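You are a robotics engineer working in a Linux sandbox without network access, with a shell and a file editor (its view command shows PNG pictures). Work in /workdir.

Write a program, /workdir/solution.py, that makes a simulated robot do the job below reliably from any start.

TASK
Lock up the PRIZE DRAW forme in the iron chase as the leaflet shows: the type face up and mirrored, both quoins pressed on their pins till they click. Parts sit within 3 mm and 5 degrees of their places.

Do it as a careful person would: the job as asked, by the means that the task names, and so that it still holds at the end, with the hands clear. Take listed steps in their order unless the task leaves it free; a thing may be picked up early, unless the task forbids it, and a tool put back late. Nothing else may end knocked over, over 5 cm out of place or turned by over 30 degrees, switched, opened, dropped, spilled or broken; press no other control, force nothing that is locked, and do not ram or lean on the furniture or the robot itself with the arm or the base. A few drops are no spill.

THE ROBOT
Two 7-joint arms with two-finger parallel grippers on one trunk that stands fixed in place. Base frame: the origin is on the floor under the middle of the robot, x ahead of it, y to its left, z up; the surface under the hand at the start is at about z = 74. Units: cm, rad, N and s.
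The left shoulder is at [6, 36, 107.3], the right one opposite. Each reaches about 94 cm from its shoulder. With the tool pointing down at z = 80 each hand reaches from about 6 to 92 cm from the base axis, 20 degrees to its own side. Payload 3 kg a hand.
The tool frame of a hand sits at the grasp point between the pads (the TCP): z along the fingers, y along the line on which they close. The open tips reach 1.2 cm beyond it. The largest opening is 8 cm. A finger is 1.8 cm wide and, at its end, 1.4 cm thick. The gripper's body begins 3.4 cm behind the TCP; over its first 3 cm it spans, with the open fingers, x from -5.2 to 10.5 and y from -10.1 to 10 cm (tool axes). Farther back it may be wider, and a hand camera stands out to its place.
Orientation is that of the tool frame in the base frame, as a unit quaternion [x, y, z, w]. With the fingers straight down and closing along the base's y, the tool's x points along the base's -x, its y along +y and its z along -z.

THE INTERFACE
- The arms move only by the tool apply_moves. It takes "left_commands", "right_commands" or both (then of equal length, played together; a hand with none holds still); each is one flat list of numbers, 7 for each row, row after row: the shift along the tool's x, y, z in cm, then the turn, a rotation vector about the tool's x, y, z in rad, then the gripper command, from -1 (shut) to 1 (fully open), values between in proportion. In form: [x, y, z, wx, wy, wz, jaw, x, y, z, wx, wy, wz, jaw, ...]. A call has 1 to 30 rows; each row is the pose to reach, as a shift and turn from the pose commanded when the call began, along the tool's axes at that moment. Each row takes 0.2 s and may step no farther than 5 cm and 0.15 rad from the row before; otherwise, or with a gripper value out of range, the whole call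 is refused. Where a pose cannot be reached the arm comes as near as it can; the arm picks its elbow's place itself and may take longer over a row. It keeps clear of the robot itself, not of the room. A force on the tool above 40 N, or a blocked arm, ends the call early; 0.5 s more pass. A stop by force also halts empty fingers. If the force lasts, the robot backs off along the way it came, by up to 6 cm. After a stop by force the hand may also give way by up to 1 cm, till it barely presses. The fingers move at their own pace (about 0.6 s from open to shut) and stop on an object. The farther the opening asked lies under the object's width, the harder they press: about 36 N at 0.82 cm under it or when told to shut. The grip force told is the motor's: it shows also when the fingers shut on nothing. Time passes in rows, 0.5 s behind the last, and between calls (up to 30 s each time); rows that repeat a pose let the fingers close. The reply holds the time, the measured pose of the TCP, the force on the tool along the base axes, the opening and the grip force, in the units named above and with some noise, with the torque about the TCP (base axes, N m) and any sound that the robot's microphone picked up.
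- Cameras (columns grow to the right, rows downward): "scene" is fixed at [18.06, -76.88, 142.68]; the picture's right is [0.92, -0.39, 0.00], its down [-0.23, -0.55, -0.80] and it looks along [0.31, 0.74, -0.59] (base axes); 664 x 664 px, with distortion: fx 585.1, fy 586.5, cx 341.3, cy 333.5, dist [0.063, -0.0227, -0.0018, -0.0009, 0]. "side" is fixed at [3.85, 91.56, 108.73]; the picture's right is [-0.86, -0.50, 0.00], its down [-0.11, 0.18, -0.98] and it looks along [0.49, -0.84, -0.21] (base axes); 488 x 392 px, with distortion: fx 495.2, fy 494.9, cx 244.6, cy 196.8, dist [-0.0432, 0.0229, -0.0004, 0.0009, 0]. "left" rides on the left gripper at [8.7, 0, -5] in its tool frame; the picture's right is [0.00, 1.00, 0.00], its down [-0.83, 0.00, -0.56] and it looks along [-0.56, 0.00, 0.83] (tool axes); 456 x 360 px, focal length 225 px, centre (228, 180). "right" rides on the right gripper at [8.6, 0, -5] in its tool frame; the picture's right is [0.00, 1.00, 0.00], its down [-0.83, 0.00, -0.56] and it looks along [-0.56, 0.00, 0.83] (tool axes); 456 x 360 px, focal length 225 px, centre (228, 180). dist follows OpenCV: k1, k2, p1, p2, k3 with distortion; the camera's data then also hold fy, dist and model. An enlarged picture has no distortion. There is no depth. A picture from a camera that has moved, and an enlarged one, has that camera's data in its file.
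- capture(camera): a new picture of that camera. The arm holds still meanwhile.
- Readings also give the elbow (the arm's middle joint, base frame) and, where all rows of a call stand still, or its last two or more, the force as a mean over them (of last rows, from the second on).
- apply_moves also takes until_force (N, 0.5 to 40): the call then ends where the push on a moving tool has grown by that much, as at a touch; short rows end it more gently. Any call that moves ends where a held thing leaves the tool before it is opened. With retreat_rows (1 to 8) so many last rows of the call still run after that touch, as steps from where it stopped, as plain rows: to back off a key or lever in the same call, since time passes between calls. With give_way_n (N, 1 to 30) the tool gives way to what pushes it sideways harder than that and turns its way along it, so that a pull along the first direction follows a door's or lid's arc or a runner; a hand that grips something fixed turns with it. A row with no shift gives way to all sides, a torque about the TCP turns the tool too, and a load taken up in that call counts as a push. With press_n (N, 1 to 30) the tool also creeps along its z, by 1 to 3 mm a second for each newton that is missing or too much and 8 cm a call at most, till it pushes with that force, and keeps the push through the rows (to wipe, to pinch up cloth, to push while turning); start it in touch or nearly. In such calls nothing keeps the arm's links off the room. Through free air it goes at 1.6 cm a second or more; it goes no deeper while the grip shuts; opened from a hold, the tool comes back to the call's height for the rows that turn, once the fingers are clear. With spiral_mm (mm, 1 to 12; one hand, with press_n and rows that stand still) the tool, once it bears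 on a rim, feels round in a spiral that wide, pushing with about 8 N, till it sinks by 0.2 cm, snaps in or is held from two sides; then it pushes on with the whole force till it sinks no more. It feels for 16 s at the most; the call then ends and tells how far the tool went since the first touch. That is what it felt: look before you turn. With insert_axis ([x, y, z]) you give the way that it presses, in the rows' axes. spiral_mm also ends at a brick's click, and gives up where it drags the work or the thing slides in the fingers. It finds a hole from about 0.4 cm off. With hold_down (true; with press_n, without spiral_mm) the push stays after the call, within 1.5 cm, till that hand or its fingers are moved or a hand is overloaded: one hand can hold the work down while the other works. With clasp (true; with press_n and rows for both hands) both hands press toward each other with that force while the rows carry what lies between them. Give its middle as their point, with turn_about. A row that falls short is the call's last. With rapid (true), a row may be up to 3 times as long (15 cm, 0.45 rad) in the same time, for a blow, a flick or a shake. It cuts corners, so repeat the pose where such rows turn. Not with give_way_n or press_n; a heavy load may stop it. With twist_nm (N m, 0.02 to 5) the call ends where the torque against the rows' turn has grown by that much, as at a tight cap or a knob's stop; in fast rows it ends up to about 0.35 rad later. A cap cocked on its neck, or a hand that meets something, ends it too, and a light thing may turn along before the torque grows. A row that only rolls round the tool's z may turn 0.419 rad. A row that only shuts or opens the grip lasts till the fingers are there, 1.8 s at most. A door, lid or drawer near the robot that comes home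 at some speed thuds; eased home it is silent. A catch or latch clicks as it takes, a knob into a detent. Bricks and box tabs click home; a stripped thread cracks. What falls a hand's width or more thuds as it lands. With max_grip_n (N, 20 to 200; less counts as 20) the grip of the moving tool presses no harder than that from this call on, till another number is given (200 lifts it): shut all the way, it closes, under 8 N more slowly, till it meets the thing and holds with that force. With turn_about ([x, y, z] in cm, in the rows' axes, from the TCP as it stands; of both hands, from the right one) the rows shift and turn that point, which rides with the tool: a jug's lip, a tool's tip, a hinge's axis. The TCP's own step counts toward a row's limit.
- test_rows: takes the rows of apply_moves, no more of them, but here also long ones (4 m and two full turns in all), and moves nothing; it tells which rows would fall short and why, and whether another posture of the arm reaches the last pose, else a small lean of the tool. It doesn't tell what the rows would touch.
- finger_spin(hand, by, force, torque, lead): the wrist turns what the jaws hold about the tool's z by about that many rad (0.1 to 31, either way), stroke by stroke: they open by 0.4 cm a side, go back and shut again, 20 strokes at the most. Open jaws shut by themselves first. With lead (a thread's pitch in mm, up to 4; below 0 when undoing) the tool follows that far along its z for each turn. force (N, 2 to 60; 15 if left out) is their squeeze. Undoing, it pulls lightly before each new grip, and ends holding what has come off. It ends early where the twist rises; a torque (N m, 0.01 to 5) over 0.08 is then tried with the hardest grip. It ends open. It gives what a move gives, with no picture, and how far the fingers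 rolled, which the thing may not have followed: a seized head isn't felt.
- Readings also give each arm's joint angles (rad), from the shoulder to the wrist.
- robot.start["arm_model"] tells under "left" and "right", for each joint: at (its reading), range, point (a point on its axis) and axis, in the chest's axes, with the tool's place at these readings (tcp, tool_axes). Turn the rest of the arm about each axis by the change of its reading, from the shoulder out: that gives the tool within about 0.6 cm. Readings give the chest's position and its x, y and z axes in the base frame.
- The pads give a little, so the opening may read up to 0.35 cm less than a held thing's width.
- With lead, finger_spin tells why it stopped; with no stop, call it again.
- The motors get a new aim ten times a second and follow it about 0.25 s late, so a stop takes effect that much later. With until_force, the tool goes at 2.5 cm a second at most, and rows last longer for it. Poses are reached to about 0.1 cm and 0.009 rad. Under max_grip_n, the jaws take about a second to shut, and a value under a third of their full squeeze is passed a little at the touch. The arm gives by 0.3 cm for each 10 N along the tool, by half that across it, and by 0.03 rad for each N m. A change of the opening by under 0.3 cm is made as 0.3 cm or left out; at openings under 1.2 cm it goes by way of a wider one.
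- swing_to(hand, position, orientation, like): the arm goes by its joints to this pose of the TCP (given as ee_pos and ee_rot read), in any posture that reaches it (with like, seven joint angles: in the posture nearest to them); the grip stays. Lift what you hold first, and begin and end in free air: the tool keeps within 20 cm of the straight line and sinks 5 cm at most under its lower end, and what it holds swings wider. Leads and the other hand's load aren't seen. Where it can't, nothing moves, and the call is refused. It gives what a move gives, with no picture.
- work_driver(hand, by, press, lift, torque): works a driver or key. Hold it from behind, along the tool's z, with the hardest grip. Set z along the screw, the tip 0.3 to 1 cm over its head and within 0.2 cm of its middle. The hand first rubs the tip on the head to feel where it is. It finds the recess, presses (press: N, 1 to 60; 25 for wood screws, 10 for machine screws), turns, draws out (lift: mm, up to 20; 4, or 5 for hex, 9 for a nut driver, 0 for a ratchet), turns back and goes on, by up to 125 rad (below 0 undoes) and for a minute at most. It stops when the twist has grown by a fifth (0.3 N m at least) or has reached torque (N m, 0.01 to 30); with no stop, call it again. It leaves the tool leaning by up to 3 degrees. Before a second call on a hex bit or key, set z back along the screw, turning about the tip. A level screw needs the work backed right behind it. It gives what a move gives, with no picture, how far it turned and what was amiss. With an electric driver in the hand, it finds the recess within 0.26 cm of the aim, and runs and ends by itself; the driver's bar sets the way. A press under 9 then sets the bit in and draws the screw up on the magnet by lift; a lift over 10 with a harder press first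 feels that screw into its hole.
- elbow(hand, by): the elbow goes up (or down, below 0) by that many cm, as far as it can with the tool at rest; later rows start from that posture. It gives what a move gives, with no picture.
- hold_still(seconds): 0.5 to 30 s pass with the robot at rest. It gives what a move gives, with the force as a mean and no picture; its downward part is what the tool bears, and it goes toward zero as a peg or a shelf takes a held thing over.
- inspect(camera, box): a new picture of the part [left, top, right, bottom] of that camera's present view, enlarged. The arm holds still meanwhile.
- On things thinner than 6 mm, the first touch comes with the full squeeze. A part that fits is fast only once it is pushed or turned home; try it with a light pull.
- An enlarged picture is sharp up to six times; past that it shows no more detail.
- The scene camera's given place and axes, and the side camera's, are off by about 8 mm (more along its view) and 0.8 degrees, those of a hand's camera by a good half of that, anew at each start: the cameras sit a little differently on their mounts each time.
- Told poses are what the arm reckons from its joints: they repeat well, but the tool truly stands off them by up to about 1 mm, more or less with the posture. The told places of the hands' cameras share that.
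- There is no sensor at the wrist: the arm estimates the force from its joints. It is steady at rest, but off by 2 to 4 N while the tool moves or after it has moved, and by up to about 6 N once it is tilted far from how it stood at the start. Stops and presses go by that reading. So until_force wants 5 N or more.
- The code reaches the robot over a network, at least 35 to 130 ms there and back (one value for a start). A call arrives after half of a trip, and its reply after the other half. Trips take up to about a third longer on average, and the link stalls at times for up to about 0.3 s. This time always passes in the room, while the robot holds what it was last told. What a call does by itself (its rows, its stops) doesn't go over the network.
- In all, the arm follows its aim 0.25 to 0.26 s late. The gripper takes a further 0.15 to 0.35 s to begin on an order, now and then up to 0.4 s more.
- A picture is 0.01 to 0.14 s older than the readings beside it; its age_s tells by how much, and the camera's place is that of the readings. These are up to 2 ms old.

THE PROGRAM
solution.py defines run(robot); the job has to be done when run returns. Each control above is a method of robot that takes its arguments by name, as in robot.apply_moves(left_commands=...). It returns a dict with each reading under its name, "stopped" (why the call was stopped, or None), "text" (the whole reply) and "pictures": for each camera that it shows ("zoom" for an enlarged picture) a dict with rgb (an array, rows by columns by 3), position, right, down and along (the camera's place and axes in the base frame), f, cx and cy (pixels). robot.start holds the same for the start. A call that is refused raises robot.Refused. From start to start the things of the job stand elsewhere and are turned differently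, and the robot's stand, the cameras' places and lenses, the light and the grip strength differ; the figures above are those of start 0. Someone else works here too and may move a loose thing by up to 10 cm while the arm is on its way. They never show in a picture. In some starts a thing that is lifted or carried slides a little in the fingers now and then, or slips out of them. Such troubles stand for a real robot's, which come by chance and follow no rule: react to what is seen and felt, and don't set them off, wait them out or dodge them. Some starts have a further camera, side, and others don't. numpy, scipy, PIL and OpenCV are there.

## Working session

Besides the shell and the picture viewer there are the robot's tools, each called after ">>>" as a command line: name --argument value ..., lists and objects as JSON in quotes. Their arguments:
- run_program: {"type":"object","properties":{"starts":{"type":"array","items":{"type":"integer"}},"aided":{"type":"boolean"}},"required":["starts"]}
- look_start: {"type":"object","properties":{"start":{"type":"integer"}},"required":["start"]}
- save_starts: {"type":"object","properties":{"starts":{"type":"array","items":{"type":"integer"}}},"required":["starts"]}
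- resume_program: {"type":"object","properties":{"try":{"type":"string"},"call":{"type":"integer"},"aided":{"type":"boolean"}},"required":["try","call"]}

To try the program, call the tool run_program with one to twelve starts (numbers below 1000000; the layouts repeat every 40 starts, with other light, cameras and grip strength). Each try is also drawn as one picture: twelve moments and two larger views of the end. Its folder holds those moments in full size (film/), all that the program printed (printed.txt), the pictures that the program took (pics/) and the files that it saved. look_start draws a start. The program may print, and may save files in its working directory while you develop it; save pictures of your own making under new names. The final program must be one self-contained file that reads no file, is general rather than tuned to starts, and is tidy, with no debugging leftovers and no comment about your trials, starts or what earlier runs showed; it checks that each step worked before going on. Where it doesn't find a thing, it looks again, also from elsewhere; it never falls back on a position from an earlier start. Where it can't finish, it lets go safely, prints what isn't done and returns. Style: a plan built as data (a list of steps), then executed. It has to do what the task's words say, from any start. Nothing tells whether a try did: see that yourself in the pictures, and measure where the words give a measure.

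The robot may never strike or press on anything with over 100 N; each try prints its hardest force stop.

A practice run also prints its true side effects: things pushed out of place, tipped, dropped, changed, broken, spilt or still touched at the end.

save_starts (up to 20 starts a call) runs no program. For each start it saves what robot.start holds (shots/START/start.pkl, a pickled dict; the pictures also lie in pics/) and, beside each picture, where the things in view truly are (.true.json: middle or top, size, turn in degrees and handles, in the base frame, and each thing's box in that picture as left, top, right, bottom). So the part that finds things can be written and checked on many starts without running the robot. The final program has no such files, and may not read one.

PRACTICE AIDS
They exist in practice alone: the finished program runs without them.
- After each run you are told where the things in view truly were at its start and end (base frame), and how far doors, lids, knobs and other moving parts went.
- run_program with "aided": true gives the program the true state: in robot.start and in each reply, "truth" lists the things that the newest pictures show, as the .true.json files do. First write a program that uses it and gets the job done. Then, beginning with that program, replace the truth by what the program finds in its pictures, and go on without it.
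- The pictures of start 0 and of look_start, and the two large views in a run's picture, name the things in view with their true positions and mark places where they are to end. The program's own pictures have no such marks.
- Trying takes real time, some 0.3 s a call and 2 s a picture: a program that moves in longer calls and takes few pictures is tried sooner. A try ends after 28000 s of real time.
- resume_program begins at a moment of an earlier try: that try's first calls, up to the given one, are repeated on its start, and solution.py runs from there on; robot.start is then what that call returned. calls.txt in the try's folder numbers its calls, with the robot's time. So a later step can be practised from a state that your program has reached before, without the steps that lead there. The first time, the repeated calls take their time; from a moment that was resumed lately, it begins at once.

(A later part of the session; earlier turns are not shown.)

View /workdir/runs/039_start414/film.png

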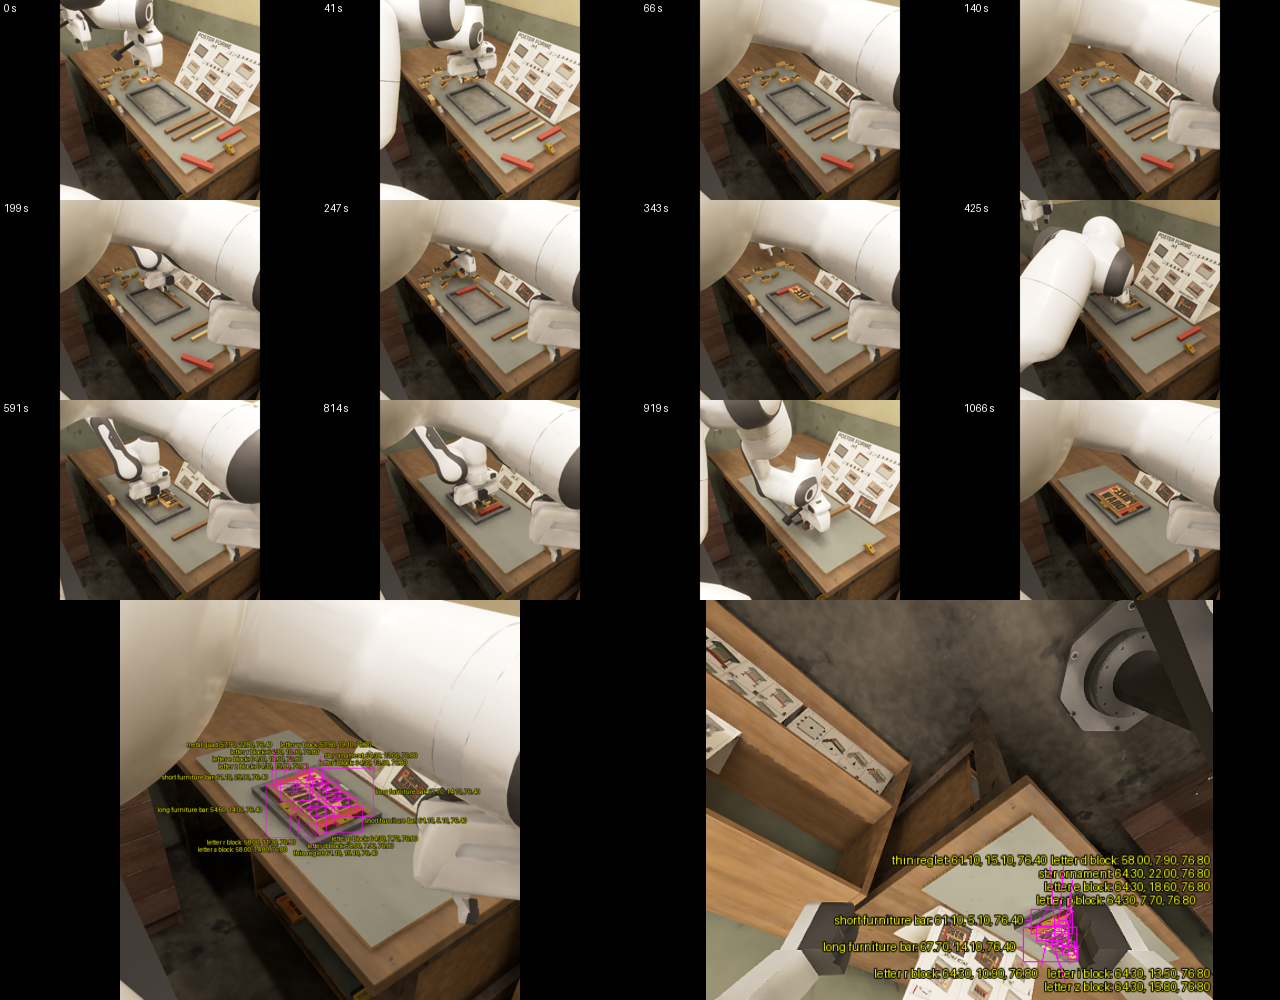

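```bash
cd /workdir && cp solution.py final_v9.py && sed -n 420,900p solution.py
```

```text
        self.pose = self.told @ mount
        self.eye = where(self.pose)
        lit = tones(self.image[::6, ::6])
        self.grey = np.median(lit[lit[..., 0] > np.percentile(lit[..., 0], 65) - 0.45], 0)
        if tint is not None:
            self.grey[1:] = tint
        self.cache = {}

    def project(self, points):
        local = (points - self.eye) @ self.pose[:3, :3]
        return local[..., :2] / np.maximum(local[..., 2:], 0.5) * self.focal + self.centre

    def pixel_size(self, point):
        return np.maximum((point - self.eye) @ self.pose[:3, 2], 3.0) / self.focal

    def shows(self, points, screens=()):
        pixels = self.project(points)
        seen = ((pixels > 2) & (pixels < self.size - 3)).all(-1)
        for box in itertools.chain(self.fingers, screens):
            seen &= ~box.hides(points, self.eye)
        return seen

    def sample(self, pixels):
        return cv2.remap(self.image, np.float32(pixels), None, cv2.INTER_LINEAR, borderMode=cv2.BORDER_REPLICATE)

    def suits(self, name, rgb):
        washed_out = 0.8 * ramp(rgb[..., 0], 205, 230) * (name in ('maple', 'brass'))
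        return np.maximum(STUFFS[name](*np.moveaxis(tones(rgb) - self.grey, -1, 0)), washed_out)

    def stuff(self, name):
        if name not in self.cache:
            self.cache[name] = np.uint8(255 * self.suits(name, self.image))
        return self.cache[name]

    def merit(self, point):
        """How good a look the view gives at the surroundings of a point."""
        seen = self.shows(point + 2.5 * np.array([0 * X, X, -X, Y, -Y]))
        return seen[0] * seen.mean() ** 3 / self.pixel_size(point)

    def hints_at(self, stuff, point):
        """Is there some of the stuff near the point, and some edge?"""
        line = np.arange(-2.0, 2.1, 0.2)
        pixels = self.project(point + line[:, None, None] * X + line[None, :, None] * Y)
        edges = max(read_map(edges, pixels).mean() for edges in self.edge_maps(2))
        return read_map(self.stuff(stuff), pixels).mean() > 0.03 and edges > 0.03

    def edge_maps(self, spread):
        """For each direction, how near each pixel is to an edge that runs across it."""
        if 'edges' not in self.cache:
            smooth = cv2.GaussianBlur(tones(self.image), (0, 0), 0.7)
            down, right = np.gradient(smooth, axis=(0, 1))
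            cosine, sine = (right ** 2 - down ** 2).sum(2), 2 * (right * down).sum(2)
            size = np.hypot(cosine, sine) ** 0.5
            size = ramp(size, 0.012, 0.05) * (size > 0.8 * cv2.dilate(size, np.ones((3, 3))))
            angle = np.arctan2(sine, cosine)
            self.cache['edges'] = [np.uint8(255 * size * ramp(np.cos(angle - 2 * PI * k / self.BINS), 0.45, 0.85))
                                   for k in range(self.BINS)]
        if spread not in self.cache:
            disc = cv2.getStructuringElement(cv2.MORPH_ELLIPSE, (2 * spread + 1,) * 2)
            self.cache[spread] = [cv2.GaussianBlur(cv2.dilate(edges, disc), (0, 0), 0.6 * spread)
                                  for edges in self.cache['edges']]
        return self.cache[spread]


def shared_out(weights):
    return weights / (weights.sum(-1, keepdims=True) + 1e-9)


def search(shape, view, centre, turns, reach, cell=0.3, count=3):
    """Slide the shape, in each of the turns, over a level square about the centre. Gives the best (score, pose)."""
    steps, extent = math.ceil(reach / cell), math.ceil((shape.radius + 3) / cell)
    line = np.arange(-steps - extent, steps + extent + 1) * cell
    pixels = view.project(centre + line[:, None, None] * X + line[None, :, None] * Y)
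    maps = view.edge_maps(max(1, round(0.5 * cell / view.pixel_size(centre))))
    maps = maps + [view.stuff(shape.stuff), view.stuff(shape.ink or shape.stuff)]
    maps = np.stack([read_map(each, pixels) for each in maps])
    windows = np.lib.stride_tricks.sliding_window_view(maps, (2 * steps + 1,) * 2, axis=(1, 2))

    axes = np.array(turns)[:, :3, :3]
    eye = view.eye - centre
    points = np.vstack([shape.edges[:, :3], shape.spots[:, :3]]) @ axes.transpose(0, 2, 1)
    on_edges = points[:, :len(shape.edges)] + centre
    run = view.project(on_edges + 0.1 * shape.edges[:, 3:6] @ axes.transpose(0, 2, 1)) - view.project(on_edges)
    bins = np.rint(np.arctan2(run[..., 0], -run[..., 1]) / PI * View.BINS).astype(int) % View.BINS
    layers = np.hstack([bins, np.tile(View.BINS + shape.spots[:, 6].astype(int), (len(turns), 1))])
    weights = np.hstack([0.6 * shared_out(shape.edge_weights(eye @ axes)),
                         0.4 * shared_out(shape.spot_weights(eye @ axes))]).astype(np.float32)
    level = eye + (points - eye) * (eye[2] / np.maximum(eye[2] - points[..., 2:], 1))
    cells = np.clip(np.rint(level[..., :2] / cell).astype(int) + extent, 0, 2 * extent)
    found = []
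    for pose, layer, at, weight in zip(turns, layers, cells, weights):
        used = np.flatnonzero(weight)
        scores = weight[used] @ windows[layer[used], at[used, 0], at[used, 1]].reshape(len(used), -1)
        found.append((float(scores.max()), pose, divmod(int(scores.argmax()), 2 * steps + 1)))
    found.sort(key=lambda item: -item[0])
    return [(score, moved_to(pose, centre + cell * ((row - steps) * X + (column - steps) * Y)))
            for score, pose, (row, column) in found[:count]]


class Outline:
    """The edge points of a shape that one view shows. The shape stands at 'offset' from the poses that are given."""

    def __init__(self, shape, pose, view, screens=(), offset=np.eye(4)):
        pose = pose @ offset
        weights = shape.edge_weights(carry(inverse(pose), view.eye))
        used = np.flatnonzero(weights > 0)
        used = used[view.shows(carry(pose, shape.probes()[used]), screens)]
        self.shape, self.view, self.screens, self.offset = shape, view, screens, offset
        self.edges, self.weights = shape.edges[used], weights[used]
        self.share = self.weights.sum() / weights.sum()
        pixels = view.pixel_size(carry(pose, self.edges[:, :3]))
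        self.pixel, self.noise = pixels.sum() / max(1, len(used)), np.hypot(0.4 * pixels, 0.015)

    def match(self, pose, slack):
        """For each point: its place, the way across its edge, how far off the edge is seen, and how clearly."""
        pose = pose @ self.offset
        view, axes = self.view, pose[:3, :3].T
        slack = max(slack, 0.7 * self.pixel)
        points, along = carry(pose, self.edges[:, :3]), self.edges[:, 3:6] @ axes
        lighter = self.edges[:, 12:13]
        is_mark = lighter != 0
        across = unit(np.cross(along, points - view.eye))
        across *= np.sign((across * ((self.edges[:, 9:12] + self.edges[:, 6:9] * ~is_mark) @ axes)).sum(1))[:, None]
        step = 0.6 * self.pixel
        count = math.ceil(2.2 * slack / step) + 4
        offsets = np.arange(-count, count + 1) * step
        pixels = view.project(points)
        out, run = [(view.project(points + 0.01 * way) - pixels)[:, None] * 100 for way in (across, along)]
        lines = pixels[:, None] + out * offsets[:, None]
        profile = sum(view.sample(lines + run * side) for side in (-0.12, -0.04, 0.04, 0.12)) / 4
        change = profile[:, 5:-1] - profile[:, 1:-5]
        size, inner, outer = np.sqrt(change.mean(2) ** 2 + 4 * change.var(2)), profile[:, :-6], profile[:, 6:]
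        if self.shape.relief:  # ink may glare, so it is told from the wood by its hue alone
            likeness = ramp(tones(outer)[..., 2] - tones(inner)[..., 2], -0.03, 0.08)
        else:
            likeness, size = 1, np.where(is_mark, np.maximum(lighter * (change @ [0.8, 0.6, -0.4]), 0), size)
        contrast = size / (profile[:, 3:-3].mean(2) + 10)
        clear = ramp(contrast, 0.02, 0.09) * (0.7 + 0.3 * ramp(contrast, 0.09, 0.35))
        clear *= np.where(is_mark, 0.3 + 0.7 * likeness, 0.4 + 0.6 * view.suits(self.shape.stuff, inner))
        peaks = (size[:, 1:-1] >= size[:, :-2]) & (size[:, 1:-1] > size[:, 2:])
        offsets = offsets[4:-4]
        clear = clear[:, 1:-1] * peaks
        best = (clear * np.exp(-0.5 * (offsets / slack) ** 2)).argmax(1)
        rows = np.arange(len(best))
        before, at, after = (size[rows, best + k] for k in range(3))
        finer = np.clip(0.5 * (before - after) / np.minimum(before - 2 * at + after, -1e-6), -0.5, 0.5)
        return points, across, offsets[best] + finer * step, clear[rows, best]

    def score(self, pose, tolerance):
        """From 0 to 1: how much of the shape's edges and colours the picture bears out."""
        _, _, off, clear = self.match(pose, 0.05)
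        borne = self.weights * clear * np.exp(-0.5 * (off / max(tolerance, 0.9 * self.pixel)) ** 2)
        borne, asked = (np.bincount(self.edges[:, 14].astype(int), each) for each in (borne, self.weights))
        edges = np.exp(shared_out(asked) @ np.log(0.05 + 0.95 * borne / (asked + 1e-9)))
        shape, view, pose = self.shape, self.view, pose @ self.offset
        points, inked = carry(pose, shape.spots[:, :3]), shape.spots[:, 6] > 0
        weights = shape.spot_weights(carry(inverse(pose), view.eye)) * view.shows(points, self.screens)
        upward = ramp(shape.spots[:, 3:6] @ pose[2, :3], 0, 1)
        weights *= upward + (1 - upward) * (0.08 if shape.stuff == 'metal' else 0.4)  # sides mirror what is near them
        colours = view.sample(view.project(points)[None])[0]
        suits = np.where(inked, view.suits(shape.ink or shape.stuff, colours), view.suits(shape.stuff, colours))
        return float(edges * (0.15 + 0.85 * shared_out(weights) @ suits))


FREE = (1.0, 1.0, 0.5, 0.3, 0.3, 0.3)
LEVEL = (1.0, 1.0, 0.03, 1e-4, 1e-4, 0.3)
FLAT = (1.0, 1.0, 1e-4, 1e-4, 1e-4, 0.3)
NUDGED = (0.2, 0.2, 0.05, 1e-4, 1e-4, 0.015)
FINE = (0.3, 0.2, 0.12, 0.06)
COARSE = (0.7, 0.5, *FINE)


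def fit(shape, pose, views, freedom=FREE, screens=(), slacks=FINE, frame=np.eye(4), riders=()):
    """Draw the pose to the pictures' edges; gives (score, pose).

    'freedom' is how far it may shift and turn on the frame's axes. Riders are parts that move with the shape.
    """
    members = [(shape, np.eye(4))] + [(part.shape, inverse(pose) @ part.pose) for part in riders]
    first, outlines = pose, []
    axes = np.kron(np.eye(2), frame[:3, :3])
    stiffness = axes @ np.diag(np.power(freedom, -2.0)) @ axes.T
    for number, slack in enumerate(slacks):
        if number in (0, len(slacks) - 1):
            outlines = [Outline(member, pose, view, screens, offset) for view in views for member, offset in members]
            outlines = [outline for outline in outlines if len(outline.edges) > 5]
            if not outlines:
                return 0.0, pose
        points, across, off, clear = map(np.concatenate, zip(*[each.match(pose, slack) for each in outlines]))
        noise = np.concatenate([each.noise for each in outlines])
        trust = clear * np.concatenate([each.weights for each in outlines]) / (noise ** 2 + (0.3 * slack) ** 2)
        slopes = np.hstack([across, np.cross(points - where(pose), across)])
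        strayed = np.r_[where(pose) - where(first), turn_between(first, pose)]
        step = np.zeros(6)
        for scale in (1.5, 0.7, 0.35, 0.25):
            weighted = slopes.T * (trust / (1 + (off - slopes @ step) ** 2 / ((scale * slack) ** 2 + noise ** 2)) ** 2)
            step = np.linalg.solve(weighted @ slopes + stiffness, weighted @ off - stiffness @ strayed)
        pose = shift(step[:3]) @ turned(pose, step[3:])
    shares = np.array([outline.share for outline in outlines])
    worth = shared_out(shares / [outline.pixel + 0.03 for outline in outlines])
    scores = [outline.score(pose, 0.06 if len(views) == 1 else 0.11) for outline in outlines]
    return float(worth @ scores * ramp(shares.max(), 0.05, 0.35)), pose


def find(shape, views, centre, turns, reach, freedom=LEVEL):
    """The best (score, pose) of a large thing that stands within reach of the centre."""
    return max((fit(shape, pose, views, freedom, slacks=COARSE)
                for view in views for _, pose in search(shape, view, centre, turns, reach, 0.45)), key=FIRST)


def borne_out(shape, pose, view):
    outline = Outline(shape, pose, view)
    return outline.score(pose, 0.11) if len(outline.edges) > 5 else 0.0


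def guess_mount(views):
    """The correction to a camera's told pose under which the hand's own pads fit all of these views best."""
    seats = []
    for view, start in itertools.product(views, itertools.product((-0.6, 0, 0.6), (-0.6, 0, 0.6), (-1.2, 0, 1.2))):
        view.fingers = []
        _, pose = fit(PADS, shift(view.pose[:3, :3] @ start) @ view.tool, [view], (1, 1, 1, 0.005, 0.005, 0.005))
        seats.append(inverse(view.pose) @ pose)
    seat = max(seats, key=lambda seat: sum(borne_out(PADS, view.pose @ seat, view) for view in views))
    return inverse(views[0].told) @ views[0].tool @ inverse(seat)


def find_mount(pad_views, chase_views, chase):
    """How a camera sits: its place comes from the hand's own pads, its turn from the chase seen from all sides.

    Gives a score for how well the views agree, the correction to the camera's told pose, and the chase's pose.
    """
    mount, sightings = guess_mount(pad_views), []
    for view in pad_views + chase_views:
        view.adjust(mount, None)
        shape, pose, slacks = (PADS, view.tool, FINE[2:]) if view in pad_views else (CHASE, chase, (1, 1, *COARSE))
        score, pose = fit(shape, pose, [view], (1, 1, 1, 0.02, 0.02, 0.02), slacks=slacks)
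        if score > LIKELY:
            outline = Outline(shape, pose, view)
            points, across, off, clear = outline.match(pose, 0.05)
            normals = unit(np.cross(outline.edges[:, 3:6] @ pose[:3, :3].T, points + across * off[:, None] - view.eye))
            weights = np.sqrt(clear * shared_out(outline.weights)) * (400 if shape is PADS else 200)
            sightings.append((view, outline.edges[:, :3], normals @ view.pose[:3, :3] * weights[:, None]))

    def unpack(values):
        return shift(values[:3]) @ turn(values[3:6]), shift(values[6:9]) @ turned(chase, values[9] * Z)

    def misfit(values):
        mount, pose = unpack(values)
        parts = [(carry(inverse(view.told @ mount) @ (view.tool if view in pad_views else pose), points)
                  * normals).sum(1) for view, points, normals in sightings]
        return np.concatenate(parts + [values[:6] / [0.35, 0.35, 0.7, 0.008, 0.008, 0.008]])

    mount, chase = unpack(least_squares(misfit, np.r_[where(mount), np.zeros(7)], loss='soft_l1', x_scale='jac').x)
    for view in pad_views + chase_views:
        view.adjust(mount, None)
    return min(np.mean([borne_out(PADS, view.tool, view) for view in pad_views]),
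               np.mean([borne_out(CHASE, chase, view) for view in chase_views])), mount, chase


# ---------------------------------------------------------------- what is known of the bench

STOCK = Counter(list(SHAPES) + ['R', 'long bar', 'short bar'])
# Directions of a part that may point upward.
FACE_UP = ((0, 0, 2),)
LEANING = tuple((x, y, 2) for x, y in itertools.product((-1, 0, 1), repeat=2) if x or y)
ON_ITS_SIDE = (*[(x, y, z) for x, y in ((2, 0), (-2, 0), (0, 2), (0, -2)) for z in (0, 1)], (0, 0, -2))
PROPPED = (*[(x, y, 0) for x in (2, -2) for y in (1, -1)], (2, 0, -1), (-2, 0, -1), (0, 1, -2), (0, -1, -2))
CERTAIN, SURE, LIKELY = 0.7, 0.55, 0.3
GRID = 4


@dataclass(eq=False)
class Part:
    """A thing of the job. Its score is 0 from the time it is handled until it has been seen again."""
    kind: str
    pose: np.ndarray
    score: float = 0.0
    views: tuple = ()
    is_gauged: bool = False

    @property
    def shape(self):
        return SHAPES[self.kind]

    @property
    def box(self):
        return Box(self.pose, self.shape.half)

    @property
    def skin(self):
        return carry(self.pose, self.shape.skin)

    @property
    def is_face_up(self):
        return max((self.pose @ twin)[2, 2] for twin in self.shape.twins) > 0.7

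    @property
    def credit(self):
        """The score, discounted where the face that tells the parts apart is turned away."""
        return self.score * (1.0 if self.is_face_up or len(self.shape.twins) == 4 else 0.7)

    def off(self, pose):
        """How far its corners are from where they would be at that pose."""
        corners = CORNERS * self.shape.half
        return min(np.linalg.norm(carry(self.pose @ twin, corners) - carry(pose, corners), axis=1).max()
                   for twin in self.shape.twins)

    def lookalikes(self, kinds):
        """What else it could be: a letter of like width, either way round, or the same part rolled over."""
        half = self.shape.half
        if self.kind in LETTERS:
            guesses = [Part(kind, self.pose @ turn(angle * Z)) for kind in kinds for angle in (0, PI)
                       if kind in LETTERS and abs(SHAPES[kind].half[0] - half[0]) < 0.25]
        else:
            guesses = [Part(self.kind, self.pose @ turn(k * PI / 2 * (half == half.max()))) for k in range(4)]
        return [guess for guess in guesses if guess.kind != self.kind or self.off(guess.pose) > 0.01]

    def clashes(self, box):
        return box.distance(carry(self.pose, 0.6 * self.shape.skin)).min() < -0.15


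class Bench:
    """The chase, the stone under it, the leaflet and the parts. The origin of the stone is the middle of its top."""

    def __init__(self):
        self.chase = self.stone = self.leaflet = None
        self.loose, self.forme = [], []

    def move_chase(self, pose):
        for part in self.forme:
            part.pose = pose @ inverse(self.chase) @ part.pose
        self.chase = pose

    def follow_chase(self, view, point, screens=(), trust=1.0):
        """The chase is loose on the stone: find where it stands now, best of all near the point.

        The parts in it steady the fit; a second fit to its walls alone keeps it from drifting against them.
        Of a small change only the share 'trust' is believed.
        """
        def fitted(pose, with_forme=True):
            forme = [Part(part.kind, pose @ inverse(self.chase) @ part.pose) for part in self.forme]
            hiding = [*screens, *[part.box.grown([-0.05, -0.05, -0.2]) for part in forme + self.loose]]
            score, pose = fit(CHASE, pose, [view], NUDGED, hiding, riders=forme * with_forme)
            return score, sunk(pose, pose[2, 3] - self.chase[2, 3], where(pose) + view.eye - point)

        score, pose = fitted(self.chase)
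        if score < LIKELY:
            turns = [turned(self.chase, angle * Z) for angle in np.arange(-0.42, 0.43, 0.035)]
            elsewhere = fitted(find(CHASE, [view], where(self.chase), turns, 11)[1])
            score, pose = elsewhere if elsewhere[0] > score + 0.25 else (score, pose)
        if score > LIKELY / 2:
            before = self.chase
            self.move_chase(pose)
            score, own = fitted(pose, with_forme=False)
            self.chase = between(pose, own, 0.4 * trust * ramp(score, LIKELY, CERTAIN))
            has_moved = ramp(length(carry(pose @ inverse(before), point) - point), 0.2, 0.5)
            self.move_chase(between(before, self.chase, max(trust, has_moved)))

    def table(self):
        return block(self.stone, (-70, -STONE.half[1] - 3.4, -STONE_THICKNESS - 4),
                     (STONE.half[0] + 4.8, 45, -STONE_THICKNESS))

    def slab(self):
        return block(self.stone, -STONE.half * [1, 1, 0], STONE.half * [1, 1, 0] - STONE_THICKNESS * Z)

    def stand(self):
        return block(self.leaflet, (-LEAFLET.half[0], 0, 0), (LEAFLET.half[0], LEAFLET_HEIGHT, -18))

    def supports(self, but=None):
        forme = [part.box for part in self.forme if part is not but]
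        return [self.table(), self.slab()] + CHASE.solids(self.chase) + forme

    def solids(self, but=None):
        """Everything that a hand or a carried part could hit, or that could hide something."""
        if self.leaflet is None:
            return []
        loose = [part.box for part in self.loose if part is not but]
        return self.supports(but) + CHASE.pins(self.chase) + [self.stand()] + loose

    def overlap(self, points):
        """How deep the points reach into the chase's walls."""
        return -min(box.distance(points).min() for box in CHASE.solids(self.chase))

    def settle(self, part):
        """Let the part sink onto what is under its middle."""
        sole = carry(part.pose, 0.5 * part.shape.skin) * [1, 1, 0] + part.skin[:, 2].min() * Z
        part.pose = shift(-height_over(sole, self.supports()) * Z) @ part.pose

    def refit(self, part, views, slacks=FINE):
        """Fit a part to the views: as one that lies flat on what is under it, unless it plainly leans."""
        shape, reach = part.shape, part.shape.radius + 3
        supports = [box.grown([-0.2, -0.2, 0]) for box in near(self.supports(part), where(part.pose), reach)]
        others = near([self.stand()] + [each.box for each in self.loose if each is not part], where(part.pose), reach)
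        screens = [box.grown([0.1, 0.1, -0.08]) for box in supports] + [box.grown(0.15) for box in others]

        def gap_under(points, boxes):
            """A box that the points reach deep into is beside them, not under them."""
            return min([gap for box in boxes if (gap := height_over(points, [box])) > -0.7], default=np.inf)

        def lying_flat(pose):
            level = levelled(pose)
            points = carry(level, shape.skin)
            gap = gap_under(points, supports)
            middle = np.r_[level[:2, 3], points[:, 2].min()] + CORNERS * [0.45, 0.45, 0]
            if slope(pose) < 0.2 and gap < 0.7 and gap_under(middle, supports) < gap + 0.1:
                score, level = fit(shape, sunk(level, gap, views[0].eye), views, LEVEL, screens, slacks)
                return score * (0.5 + 0.5 * ramp(self.overlap(carry(level, shape.skin)), 0.6, 0.3)), level
            return 0.0, pose

        fits = [lying_flat(part.pose)]
        if fits[0][0] < 0.75:
            score, pose = fit(shape, part.pose, views, FREE, screens, slacks)
            rests = ramp(abs(gap_under(carry(pose, shape.skin), supports + others)), 2.0, 0.3)
            rise = min(abs(each[2, np.argmax(shape.half)]) for each in (pose, part.pose)) * 2 * shape.half.max()
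            plainly = max(ramp(slope(pose), 0.05, 0.25), ramp(rise, 0.7, 1.2))
            fits += [lying_flat(pose), (score * rests * (0.7 + 0.3 * plainly), pose)]
        (part.score, part.pose), part.views = max(fits, key=FIRST), views
        return part

    def second_guess(self, part, views):
        """Take the part for a lookalike if the views, one by one, speak for that. Tells whether they do."""
        screens = [box.grown(-0.08) for box in near(self.solids(part), where(part.pose), part.shape.radius + 3)]
        guesses = [Part(part.kind, part.pose)] + (part.lookalikes(self.unset()) if part.is_face_up else [])
        for guess in guesses:
            guess.score = sum(fit(guess.shape, guess.pose, [view], (0.3, 0.3, 0.1, 0.01, 0.01, 0.1), screens)[0]
                              / view.pixel_size(where(part.pose)) for view in views)
        best = max(guesses, key=lambda guess: guess.credit)
        part.kind, part.pose = best.kind, best.pose
        return best is not guesses[0]

    def admit(self, part):
        """Note the part as loose. If that makes one too many of its kind, the least certain other one was a mistake."""
        self.loose = [other for other in self.loose if other is not part]
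        if part.kind not in self.missing():
            namesakes = [other for other in self.loose if other.kind == part.kind]
            self.loose.remove(min(namesakes, key=lambda other: other.score))
        self.loose.append(part)

    def is_there(self, part, views):
        """Do the views show the part about where it is thought to be? Where they are clear, its pose is brought up."""
        pose, score, earlier = part.pose, part.score, part.views
        seen = self.refit(part, views).score
        if seen < SURE or slope(part.pose) > 0.01:
            part.pose, part.score = pose, score
        part.views = earlier
        return seen > LIKELY / 2

    def guesses(self, kind, views, places, ups):
        """The likeliest ways for a part of this kind to lie near the places, each of which comes with a view."""
        shape, hits, drafts = SHAPES[kind], [], []
        for place, view in places:
            if view.hints_at(shape.stuff, place):
                hits += [(*hit, view) for hit in search(shape, view, place, shape.attitudes(ups), GRID / 2)]
        supports = [box.grown([-0.4, -0.4, 0]) for box in self.supports()]
        for hint, pose, view in sorted(hits, key=lambda hit: -hit[0]):
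            if hint < 0.45 or len(drafts) == (150 if shape.is_bar else 30):
                break
            gap = height_over(carry(pose, shape.skin), supports)
            part = Part(kind, sunk(pose, np.clip(gap, -3, 3), view.eye))
            alike = [other for other in drafts if length(where(other.pose) - where(part.pose)) < 0.4]
            if all(part.off(other.pose) > 0.4 for other in alike) and self.has_room_for(part):
                part.score = hint + fit(shape, part.pose, [view], slacks=FINE[::2])[0]
                drafts.append(part)
        drafts.sort(key=lambda part: -part.score)
        return [self.refit(part, best_views(views, where(part.pose))) for part in drafts[:4 + 4 * STOCK[kind]]]

    def discover(self, views, places, enough=SURE):
        """Add the missing parts that the views plainly show near these places. Gives all guesses, the best first."""
        found = []
        places = [(place, view) for place in places for view in best_views(views, place)[:1] if view.merit(place)]
        for ups in (FACE_UP, LEANING, ON_ITS_SIDE):
            taken = self.taken()
            places = [(place, view) for place, view in places if not near(taken, place, 0.3)]
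            found += [part for kind in self.missing() for part in self.guesses(kind, views, places, ups)]
            found.sort(key=lambda part: -part.credit)
            for part in found:
                if part.credit > enough and part.is_face_up and part.kind in self.missing() and self.has_room_for(part):
                    self.loose.append(part)
        return found

    def recognise(self, views, place):
        """Add the part that these close views show at the place, whatever its kind and whichever way up."""
```

>>> run_program --starts '[34,35,36,37,38]'

```text
start 34: the program ran to its end; ended at 906 s after 514 calls; force stops 0; side effects: none; picture: runs/040_start34/film.png
truly, at the start (base frame, cm): letter p block middle [63.1, 31.5, 76.4], turned -90.0 degrees; letter r block middle [37.6, 22.7, 76.4], turned 106.0 degrees; letter i block middle [64.9, 16.4, 76.4], turned -123.0 degrees; letter z block middle [59.0, 45.5, 75.4], turned -101.0 degrees; letter e block middle [33.8, 5.9, 75.7], turned 171.0 degrees; star ornament middle [46.2, 33.4, 76.4], turned -151.0 degrees; letter d block middle [36.3, 16.5, 76.4], turned -82.0 degrees; letter r block middle [39.3, 30.7, 76.4], turned -6.0 degrees; letter a block middle [38.2, 40.7, 76.4], turned -51.0 degrees; letter w block middle [55.3, 31.5, 76.4], turned -90.0 degrees; metal quad middle [61.5, 25.7, 76.0], turned -171.0 degrees; long furniture bar middle [53.2, -15.5, 76.0], turned 0.0 degrees; long furniture bar middle [53.2, -20.3, 76.0], turned 0.0 degrees; thin reglet middle [55.7, -24.9, 76.0], turned 0.0 degrees; short furniture bar middle [65.6, -32.4, 76.0], turned 38.0 degrees; short furniture bar middle [45.5, -31.7, 76.0], turned 51.0 degrees
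truly, at the end (base frame, cm): letter p block middle [54.2, -2.3, 76.8], turned -90.0 degrees; letter r block middle [54.2, 0.9, 76.8], turned -90.0 degrees; letter i block middle [54.2, 3.4, 76.8], turned -90.0 degrees; letter z block middle [54.2, 5.8, 76.8], turned -90.0 degrees; letter e block middle [54.2, 8.6, 76.8], turned -90.0 degrees; star ornament middle [54.2, 11.9, 76.8], turned -90.0 degrees; letter d block middle [47.8, -2.1, 76.8], turned -90.0 degrees; letter r block middle [47.8, 1.3, 76.8], turned -90.0 degrees; letter a block middle [47.8, 4.8, 76.8], turned -90.0 degrees; letter w block middle [47.8, 9.1, 76.8], turned -90.0 degrees; metal quad middle [47.8, 12.8, 76.4], turned -90.0 degrees; long furniture bar middle [57.5, 4.1, 76.4], turned 90.0 degrees; long furniture bar middle [44.4, 4.0, 76.4], turned -90.0 degrees; thin reglet middle [51.0, 5.0, 76.4], turned -90.0 degrees; short furniture bar middle [51.0, 15.0, 76.4], turned 90.0 degrees; short furniture bar middle [51.0, -4.9, 76.4], turned -90.0 degrees
long bar: stopped in row 4 (right hand): the held thing left the tool; the commanded pose is now the measured one
The forme is locked up.

start 35: the program ran to its end; ended at 861 s after 488 calls; force stops 0; side effects: none; picture: runs/040_start35/film.png
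truly, at the start (base frame, cm): letter p block middle [40.9, 17.8, 76.4], turned 135.0 degrees; letter r block middle [44.7, 24.5, 76.4], turned -90.0 degrees; letter i block middle [51.6, 44.4, 75.9], turned 26.0 degrees; letter z block middle [61.5, 44.1, 76.0], turned 69.0 degrees; letter e block middle [39.5, 9.1, 76.0], turned -38.0 degrees; star ornament middle [60.3, 24.5, 76.4], turned -90.0 degrees; letter d block middle [52.5, 31.5, 76.4], turned -90.0 degrees; letter r block middle [73.1, 41.7, 76.0], turned 46.0 degrees; letter a block middle [43.0, 43.8, 76.2], turned -139.0 degrees; letter w block middle [65.9, 34.6, 76.4], turned 172.0 degrees; metal quad middle [51.0, 23.3, 76.0], turned 42.0 degrees; long furniture bar middle [54.1, -13.2, 76.0], turned -177.0 degrees; long furniture bar middle [58.2, -20.3, 76.0], turned 0.0 degrees; thin reglet middle [60.7, -24.9, 76.0], turned 0.0 degrees; short furniture bar middle [64.2, -30.0, 76.0], turned -90.0 degrees; short furniture bar middle [52.3, -33.1, 76.0], turned 142.0 degrees
truly, at the end (base frame, cm): letter p block middle [59.2, -2.3, 76.8], turned -90.0 degrees; letter r block middle [59.2, 0.9, 76.8], turned -90.0 degrees; letter i block middle [59.2, 3.4, 76.8], turned 90.0 degrees; letter z block middle [59.2, 5.8, 76.8], turned -90.0 degrees; letter e block middle [59.2, 8.6, 76.8], turned -90.0 degrees; star ornament middle [59.2, 11.9, 76.8], turned -90.0 degrees; letter d block middle [52.8, -2.1, 76.8], turned -90.0 degrees; letter r block middle [52.8, 1.3, 76.8], turned -90.0 degrees; letter a block middle [52.8, 4.8, 76.8], turned -90.0 degrees; letter w block middle [52.8, 9.1, 76.8], turned -90.0 degrees; metal quad middle [52.8, 12.8, 76.4], turned 90.0 degrees; long furniture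 bar middle [62.6, 4.1, 76.4], turned -90.0 degrees; long furniture bar middle [49.4, 4.0, 76.4], turned 90.0 degrees; thin reglet middle [56.0, 5.0, 76.4], turned -90.0 degrees; short furniture bar middle [56.0, 15.0, 76.4], turned -90.0 degrees; short furniture bar middle [56.0, -5.0, 76.4], turned 90.0 degrees
The forme is locked up.

start 36: the program ran to its end; ended at 942 s after 554 calls; force stops 1, the hardest at 40 N; side effects: none; picture: runs/040_start36/film.png
truly, at the start (base frame, cm): letter p block middle [68.1, 31.5, 76.4], turned -90.0 degrees; letter r block middle [71.1, 17.0, 76.4], turned 2.0 degrees; letter i block middle [51.5, 33.6, 76.4], turned -158.0 degrees; letter z block middle [51.1, 26.5, 76.4], turned 5.0 degrees; letter e block middle [41.4, 8.8, 76.4], turned 165.0 degrees; star ornament middle [60.3, 24.5, 76.4], turned -90.0 degrees; letter d block middle [45.0, 44.2, 76.0], turned 160.0 degrees; letter r block middle [41.5, 31.2, 76.4], turned 123.0 degrees; letter a block middle [57.9, 44.3, 76.0], turned 114.0 degrees; letter w block middle [60.3, 31.5, 76.4], turned -90.0 degrees; metal quad middle [70.9, 25.9, 76.0], turned 162.0 degrees; long furniture bar middle [58.2, -15.5, 76.0], turned 0.0 degrees; long furniture bar middle [58.2, -20.3, 76.0], turned 0.0 degrees; thin reglet middle [60.7, -24.9, 76.0], turned 0.0 degrees; short furniture bar middle [70.5, -32.6, 76.0], turned -142.0 degrees; short furniture bar middle [38.2, -32.3, 75.0], turned 10.0 degrees
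truly, at the end (base frame, cm): letter p block middle [59.2, -2.2, 76.8], turned -90.0 degrees; letter r block middle [59.2, 1.0, 76.8], turned -90.0 degrees; letter i block middle [59.2, 3.5, 76.8], turned -90.0 degrees; letter z block middle [59.2, 5.9, 76.8], turned -90.0 degrees; letter e block middle [59.3, 8.7, 76.8], turned -90.0 degrees; star ornament middle [59.3, 12.0, 76.8], turned -90.0 degrees; letter d block middle [52.9, -2.0, 76.8], turned -90.0 degrees; letter r block middle [52.9, 1.4, 76.8], turned -90.0 degrees; letter a block middle [52.9, 4.9, 76.8], turned -90.0 degrees; letter w block middle [52.9, 9.2, 76.8], turned -90.0 degrees; metal quad middle [52.9, 12.9, 76.4], turned 90.0 degrees; long furniture bar middle [49.5, 4.2, 76.4], turned 90.0 degrees; long furniture bar middle [62.6, 4.1, 76.4], turned 90.0 degrees; thin reglet middle [56.1, 5.1, 76.4], turned 90.0 degrees; short furniture bar middle [56.1, 15.1, 76.4], turned -90.0 degrees; short furniture bar middle [56.1, -4.9, 76.4], turned -90.0 degrees
star: the star came down on something
star: the star came down on something
star: the star came down on something
star: stopped in row 4 (left hand): the held thing left the tool; the commanded pose is now the measured one
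star: the star came down on something
star: the star came down on something
star: the star came down on something
reglet: stopped in row 1 (right hand): the force on the tool passed its limit at 40 N (the readings are from after the stop); the commanded pose is now the measured one
short bar: the short bar is not where it was
The forme is locked up.

start 37: the program ran to its end; ended at 802 s after 447 calls; force stops 0; side effects: none; picture: runs/040_start37/film.png
truly, at the start (base frame, cm): letter p block middle [74.3, 5.9, 76.4], turned 116.0 degrees; letter r block middle [44.5, 21.8, 76.0], turned -152.0 degrees; letter i block middle [57.5, 24.5, 76.4], turned -90.0 degrees; letter z block middle [46.3, 40.4, 76.4], turned 160.0 degrees; letter e block middle [72.5, 23.2, 76.4], turned -108.0 degrees; star ornament middle [65.3, 24.5, 76.4], turned -90.0 degrees; letter d block middle [57.5, 31.5, 76.4], turned -90.0 degrees; letter r block middle [72.8, 42.7, 76.4], turned -10.0 degrees; letter a block middle [53.0, 41.0, 76.4], turned 47.0 degrees; letter w block middle [63.3, 38.3, 76.4], turned -141.0 degrees; metal quad middle [73.2, 28.8, 76.0], turned -63.0 degrees; long furniture bar middle [63.2, -15.5, 76.0], turned 0.0 degrees; long furniture bar middle [69.3, -19.7, 76.0], turned -178.0 degrees; thin reglet middle [65.7, -24.9, 76.0], turned 0.0 degrees; short furniture bar middle [67.2, -34.4, 76.0], turned -126.0 degrees; short furniture bar middle [54.4, -34.3, 76.0], turned 55.0 degrees
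truly, at the end (base frame, cm): letter p block middle [64.2, -2.3, 76.8], turned -90.0 degrees; letter r block middle [57.8, 1.3, 76.8], turned -90.0 degrees; letter i block middle [64.2, 3.4, 76.8], turned -90.0 degrees; letter z block middle [64.2, 5.8, 76.8], turned -90.0 degrees; letter e block middle [64.2, 8.6, 76.8], turned -90.0 degrees; star ornament middle [64.2, 11.9, 76.8], turned -90.0 degrees; letter d block middle [57.8, -2.1, 76.8], turned -90.0 degrees; letter r block middle [64.2, 0.9, 76.8], turned -90.0 degrees; letter a block middle [57.8, 4.8, 76.8], turned -90.0 degrees; letter w block middle [57.8, 9.1, 76.8], turned -90.0 degrees; metal quad middle [57.8, 12.8, 76.4], turned -90.0 degrees; long furniture bar middle [67.6, 4.1, 76.4], turned 90.0 degrees; long furniture bar middle [54.5, 4.0, 76.4], turned -90.0 degrees; thin reglet middle [61.0, 5.0, 76.4], turned -90.0 degrees; short furniture bar middle [61.0, 15.0, 76.4], turned -90.0 degrees; short furniture bar middle [61.0, -4.9, 76.4], turned -90.0 degrees
The forme is locked up.

start 38: the program ran to its end; ended at 899 s after 498 calls; force stops 0; side effects: none; picture: runs/040_start38/film.png
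truly, at the start (base frame, cm): letter p block middle [70.4, 29.2, 76.4], turned -86.0 degrees; letter r block middle [42.5, 32.6, 76.4], turned 69.0 degrees; letter i block middle [47.6, 39.7, 76.4], turned -20.0 degrees; letter z block middle [60.3, 38.5, 76.4], turned -90.0 degrees; letter e block middle [55.0, 22.4, 76.4], turned -137.0 degrees; star ornament middle [70.5, 20.0, 76.4], turned -93.0 degrees; letter d block middle [41.2, 14.1, 76.4], turned 178.0 degrees; letter r block middle [65.9, 42.6, 76.4], turned -180.0 degrees; letter a block middle [53.8, 41.3, 76.4], turned 169.0 degrees; letter w block middle [55.4, 30.4, 76.4], turned 95.0 degrees; metal quad middle [63.6, 25.0, 76.0], turned 86.0 degrees; long furniture bar middle [39.3, -11.3, 74.8], turned 92.0 degrees; long furniture bar middle [57.2, -20.0, 76.0], turned 177.0 degrees; thin reglet middle [66.6, -25.2, 76.0], turned -169.0 degrees; short furniture bar middle [64.2, -30.0, 76.0], turned -90.0 degrees; short furniture bar middle [49.8, -27.5, 76.0], turned -78.0 degrees
truly, at the end (base frame, cm): letter p block middle [59.2, -2.2, 76.8], turned -90.0 degrees; letter r block middle [59.2, 1.0, 76.8], turned -90.0 degrees; letter i block middle [59.2, 3.5, 76.8], turned -90.0 degrees; letter z block middle [59.2, 5.9, 76.8], turned -90.0 degrees; letter e block middle [59.2, 8.7, 76.8], turned -90.0 degrees; star ornament middle [59.2, 12.0, 76.8], turned -90.0 degrees; letter d block middle [52.9, -2.0, 76.8], turned -90.0 degrees; letter r block middle [52.9, 1.4, 76.8], turned -90.0 degrees; letter a block middle [52.9, 4.9, 76.8], turned -90.0 degrees; letter w block middle [52.9, 9.2, 76.8], turned -90.0 degrees; metal quad middle [52.9, 12.9, 76.4], turned 90.0 degrees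; long furniture bar middle [49.5, 4.1, 76.4], turned 90.0 degrees; long furniture bar middle [62.6, 4.2, 76.4], turned 90.0 degrees; thin reglet middle [56.0, 5.1, 76.4], turned -90.0 degrees; short furniture bar middle [56.1, -4.8, 76.4], turned -90.0 degrees; short furniture bar middle [56.0, 15.1, 76.4], turned -90.0 degrees
Z: the Z is not square between the fingers
long bar: the long bar cannot be taken as it seems to lie
The forme is locked up.
```

View /workdir/runs/040_start36/film.png

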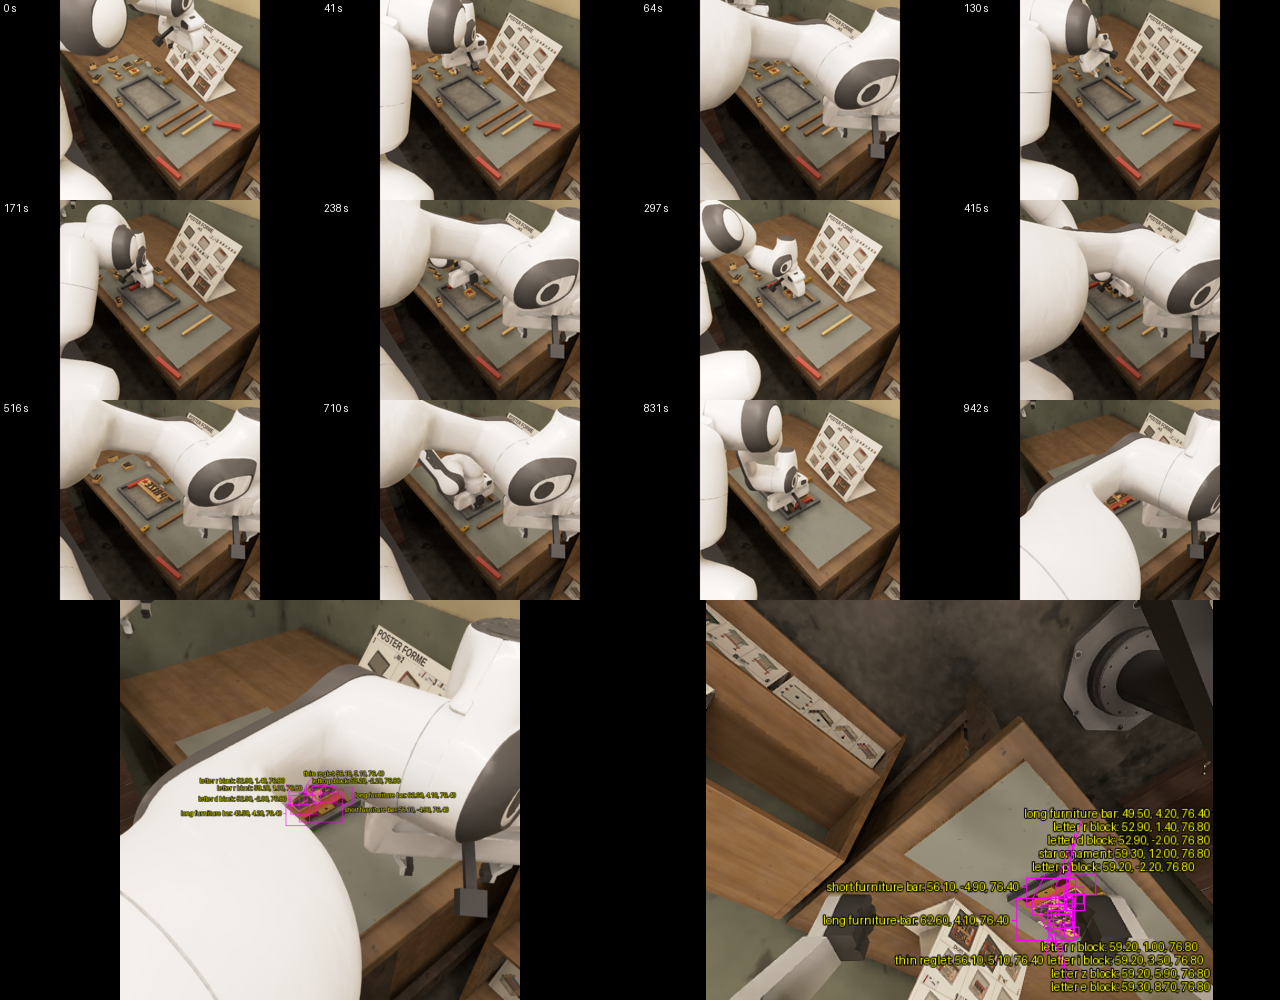

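```bash
cd /workdir && ls runs/040_start36 runs/040_start36/film; ls runs/040_start36/pics | wc -l; grep -nE "stop|heard|left the" runs/040_start36/calls.txt | cut -c1-220 | head -60; head -5 runs/040_start36/calls.txt | cut -c1-300
```

```text
runs/040_start36:
calls.txt
film
film.png
pics
printed.txt
solution.py

runs/040_start36/film:
00_0s.png
01_41s.png
02_64s.png
03_130s.png
04_171s.png
05_238s.png
06_297s.png
07_415s.png
08_516s.png
09_710s.png
10_831s.png
11_942s.png
286
1 2.6 s apply_moves
2 5.0 s apply_moves
3 5.0 s inspect
4 6.6 s apply_moves
5 6.6 s inspect
```

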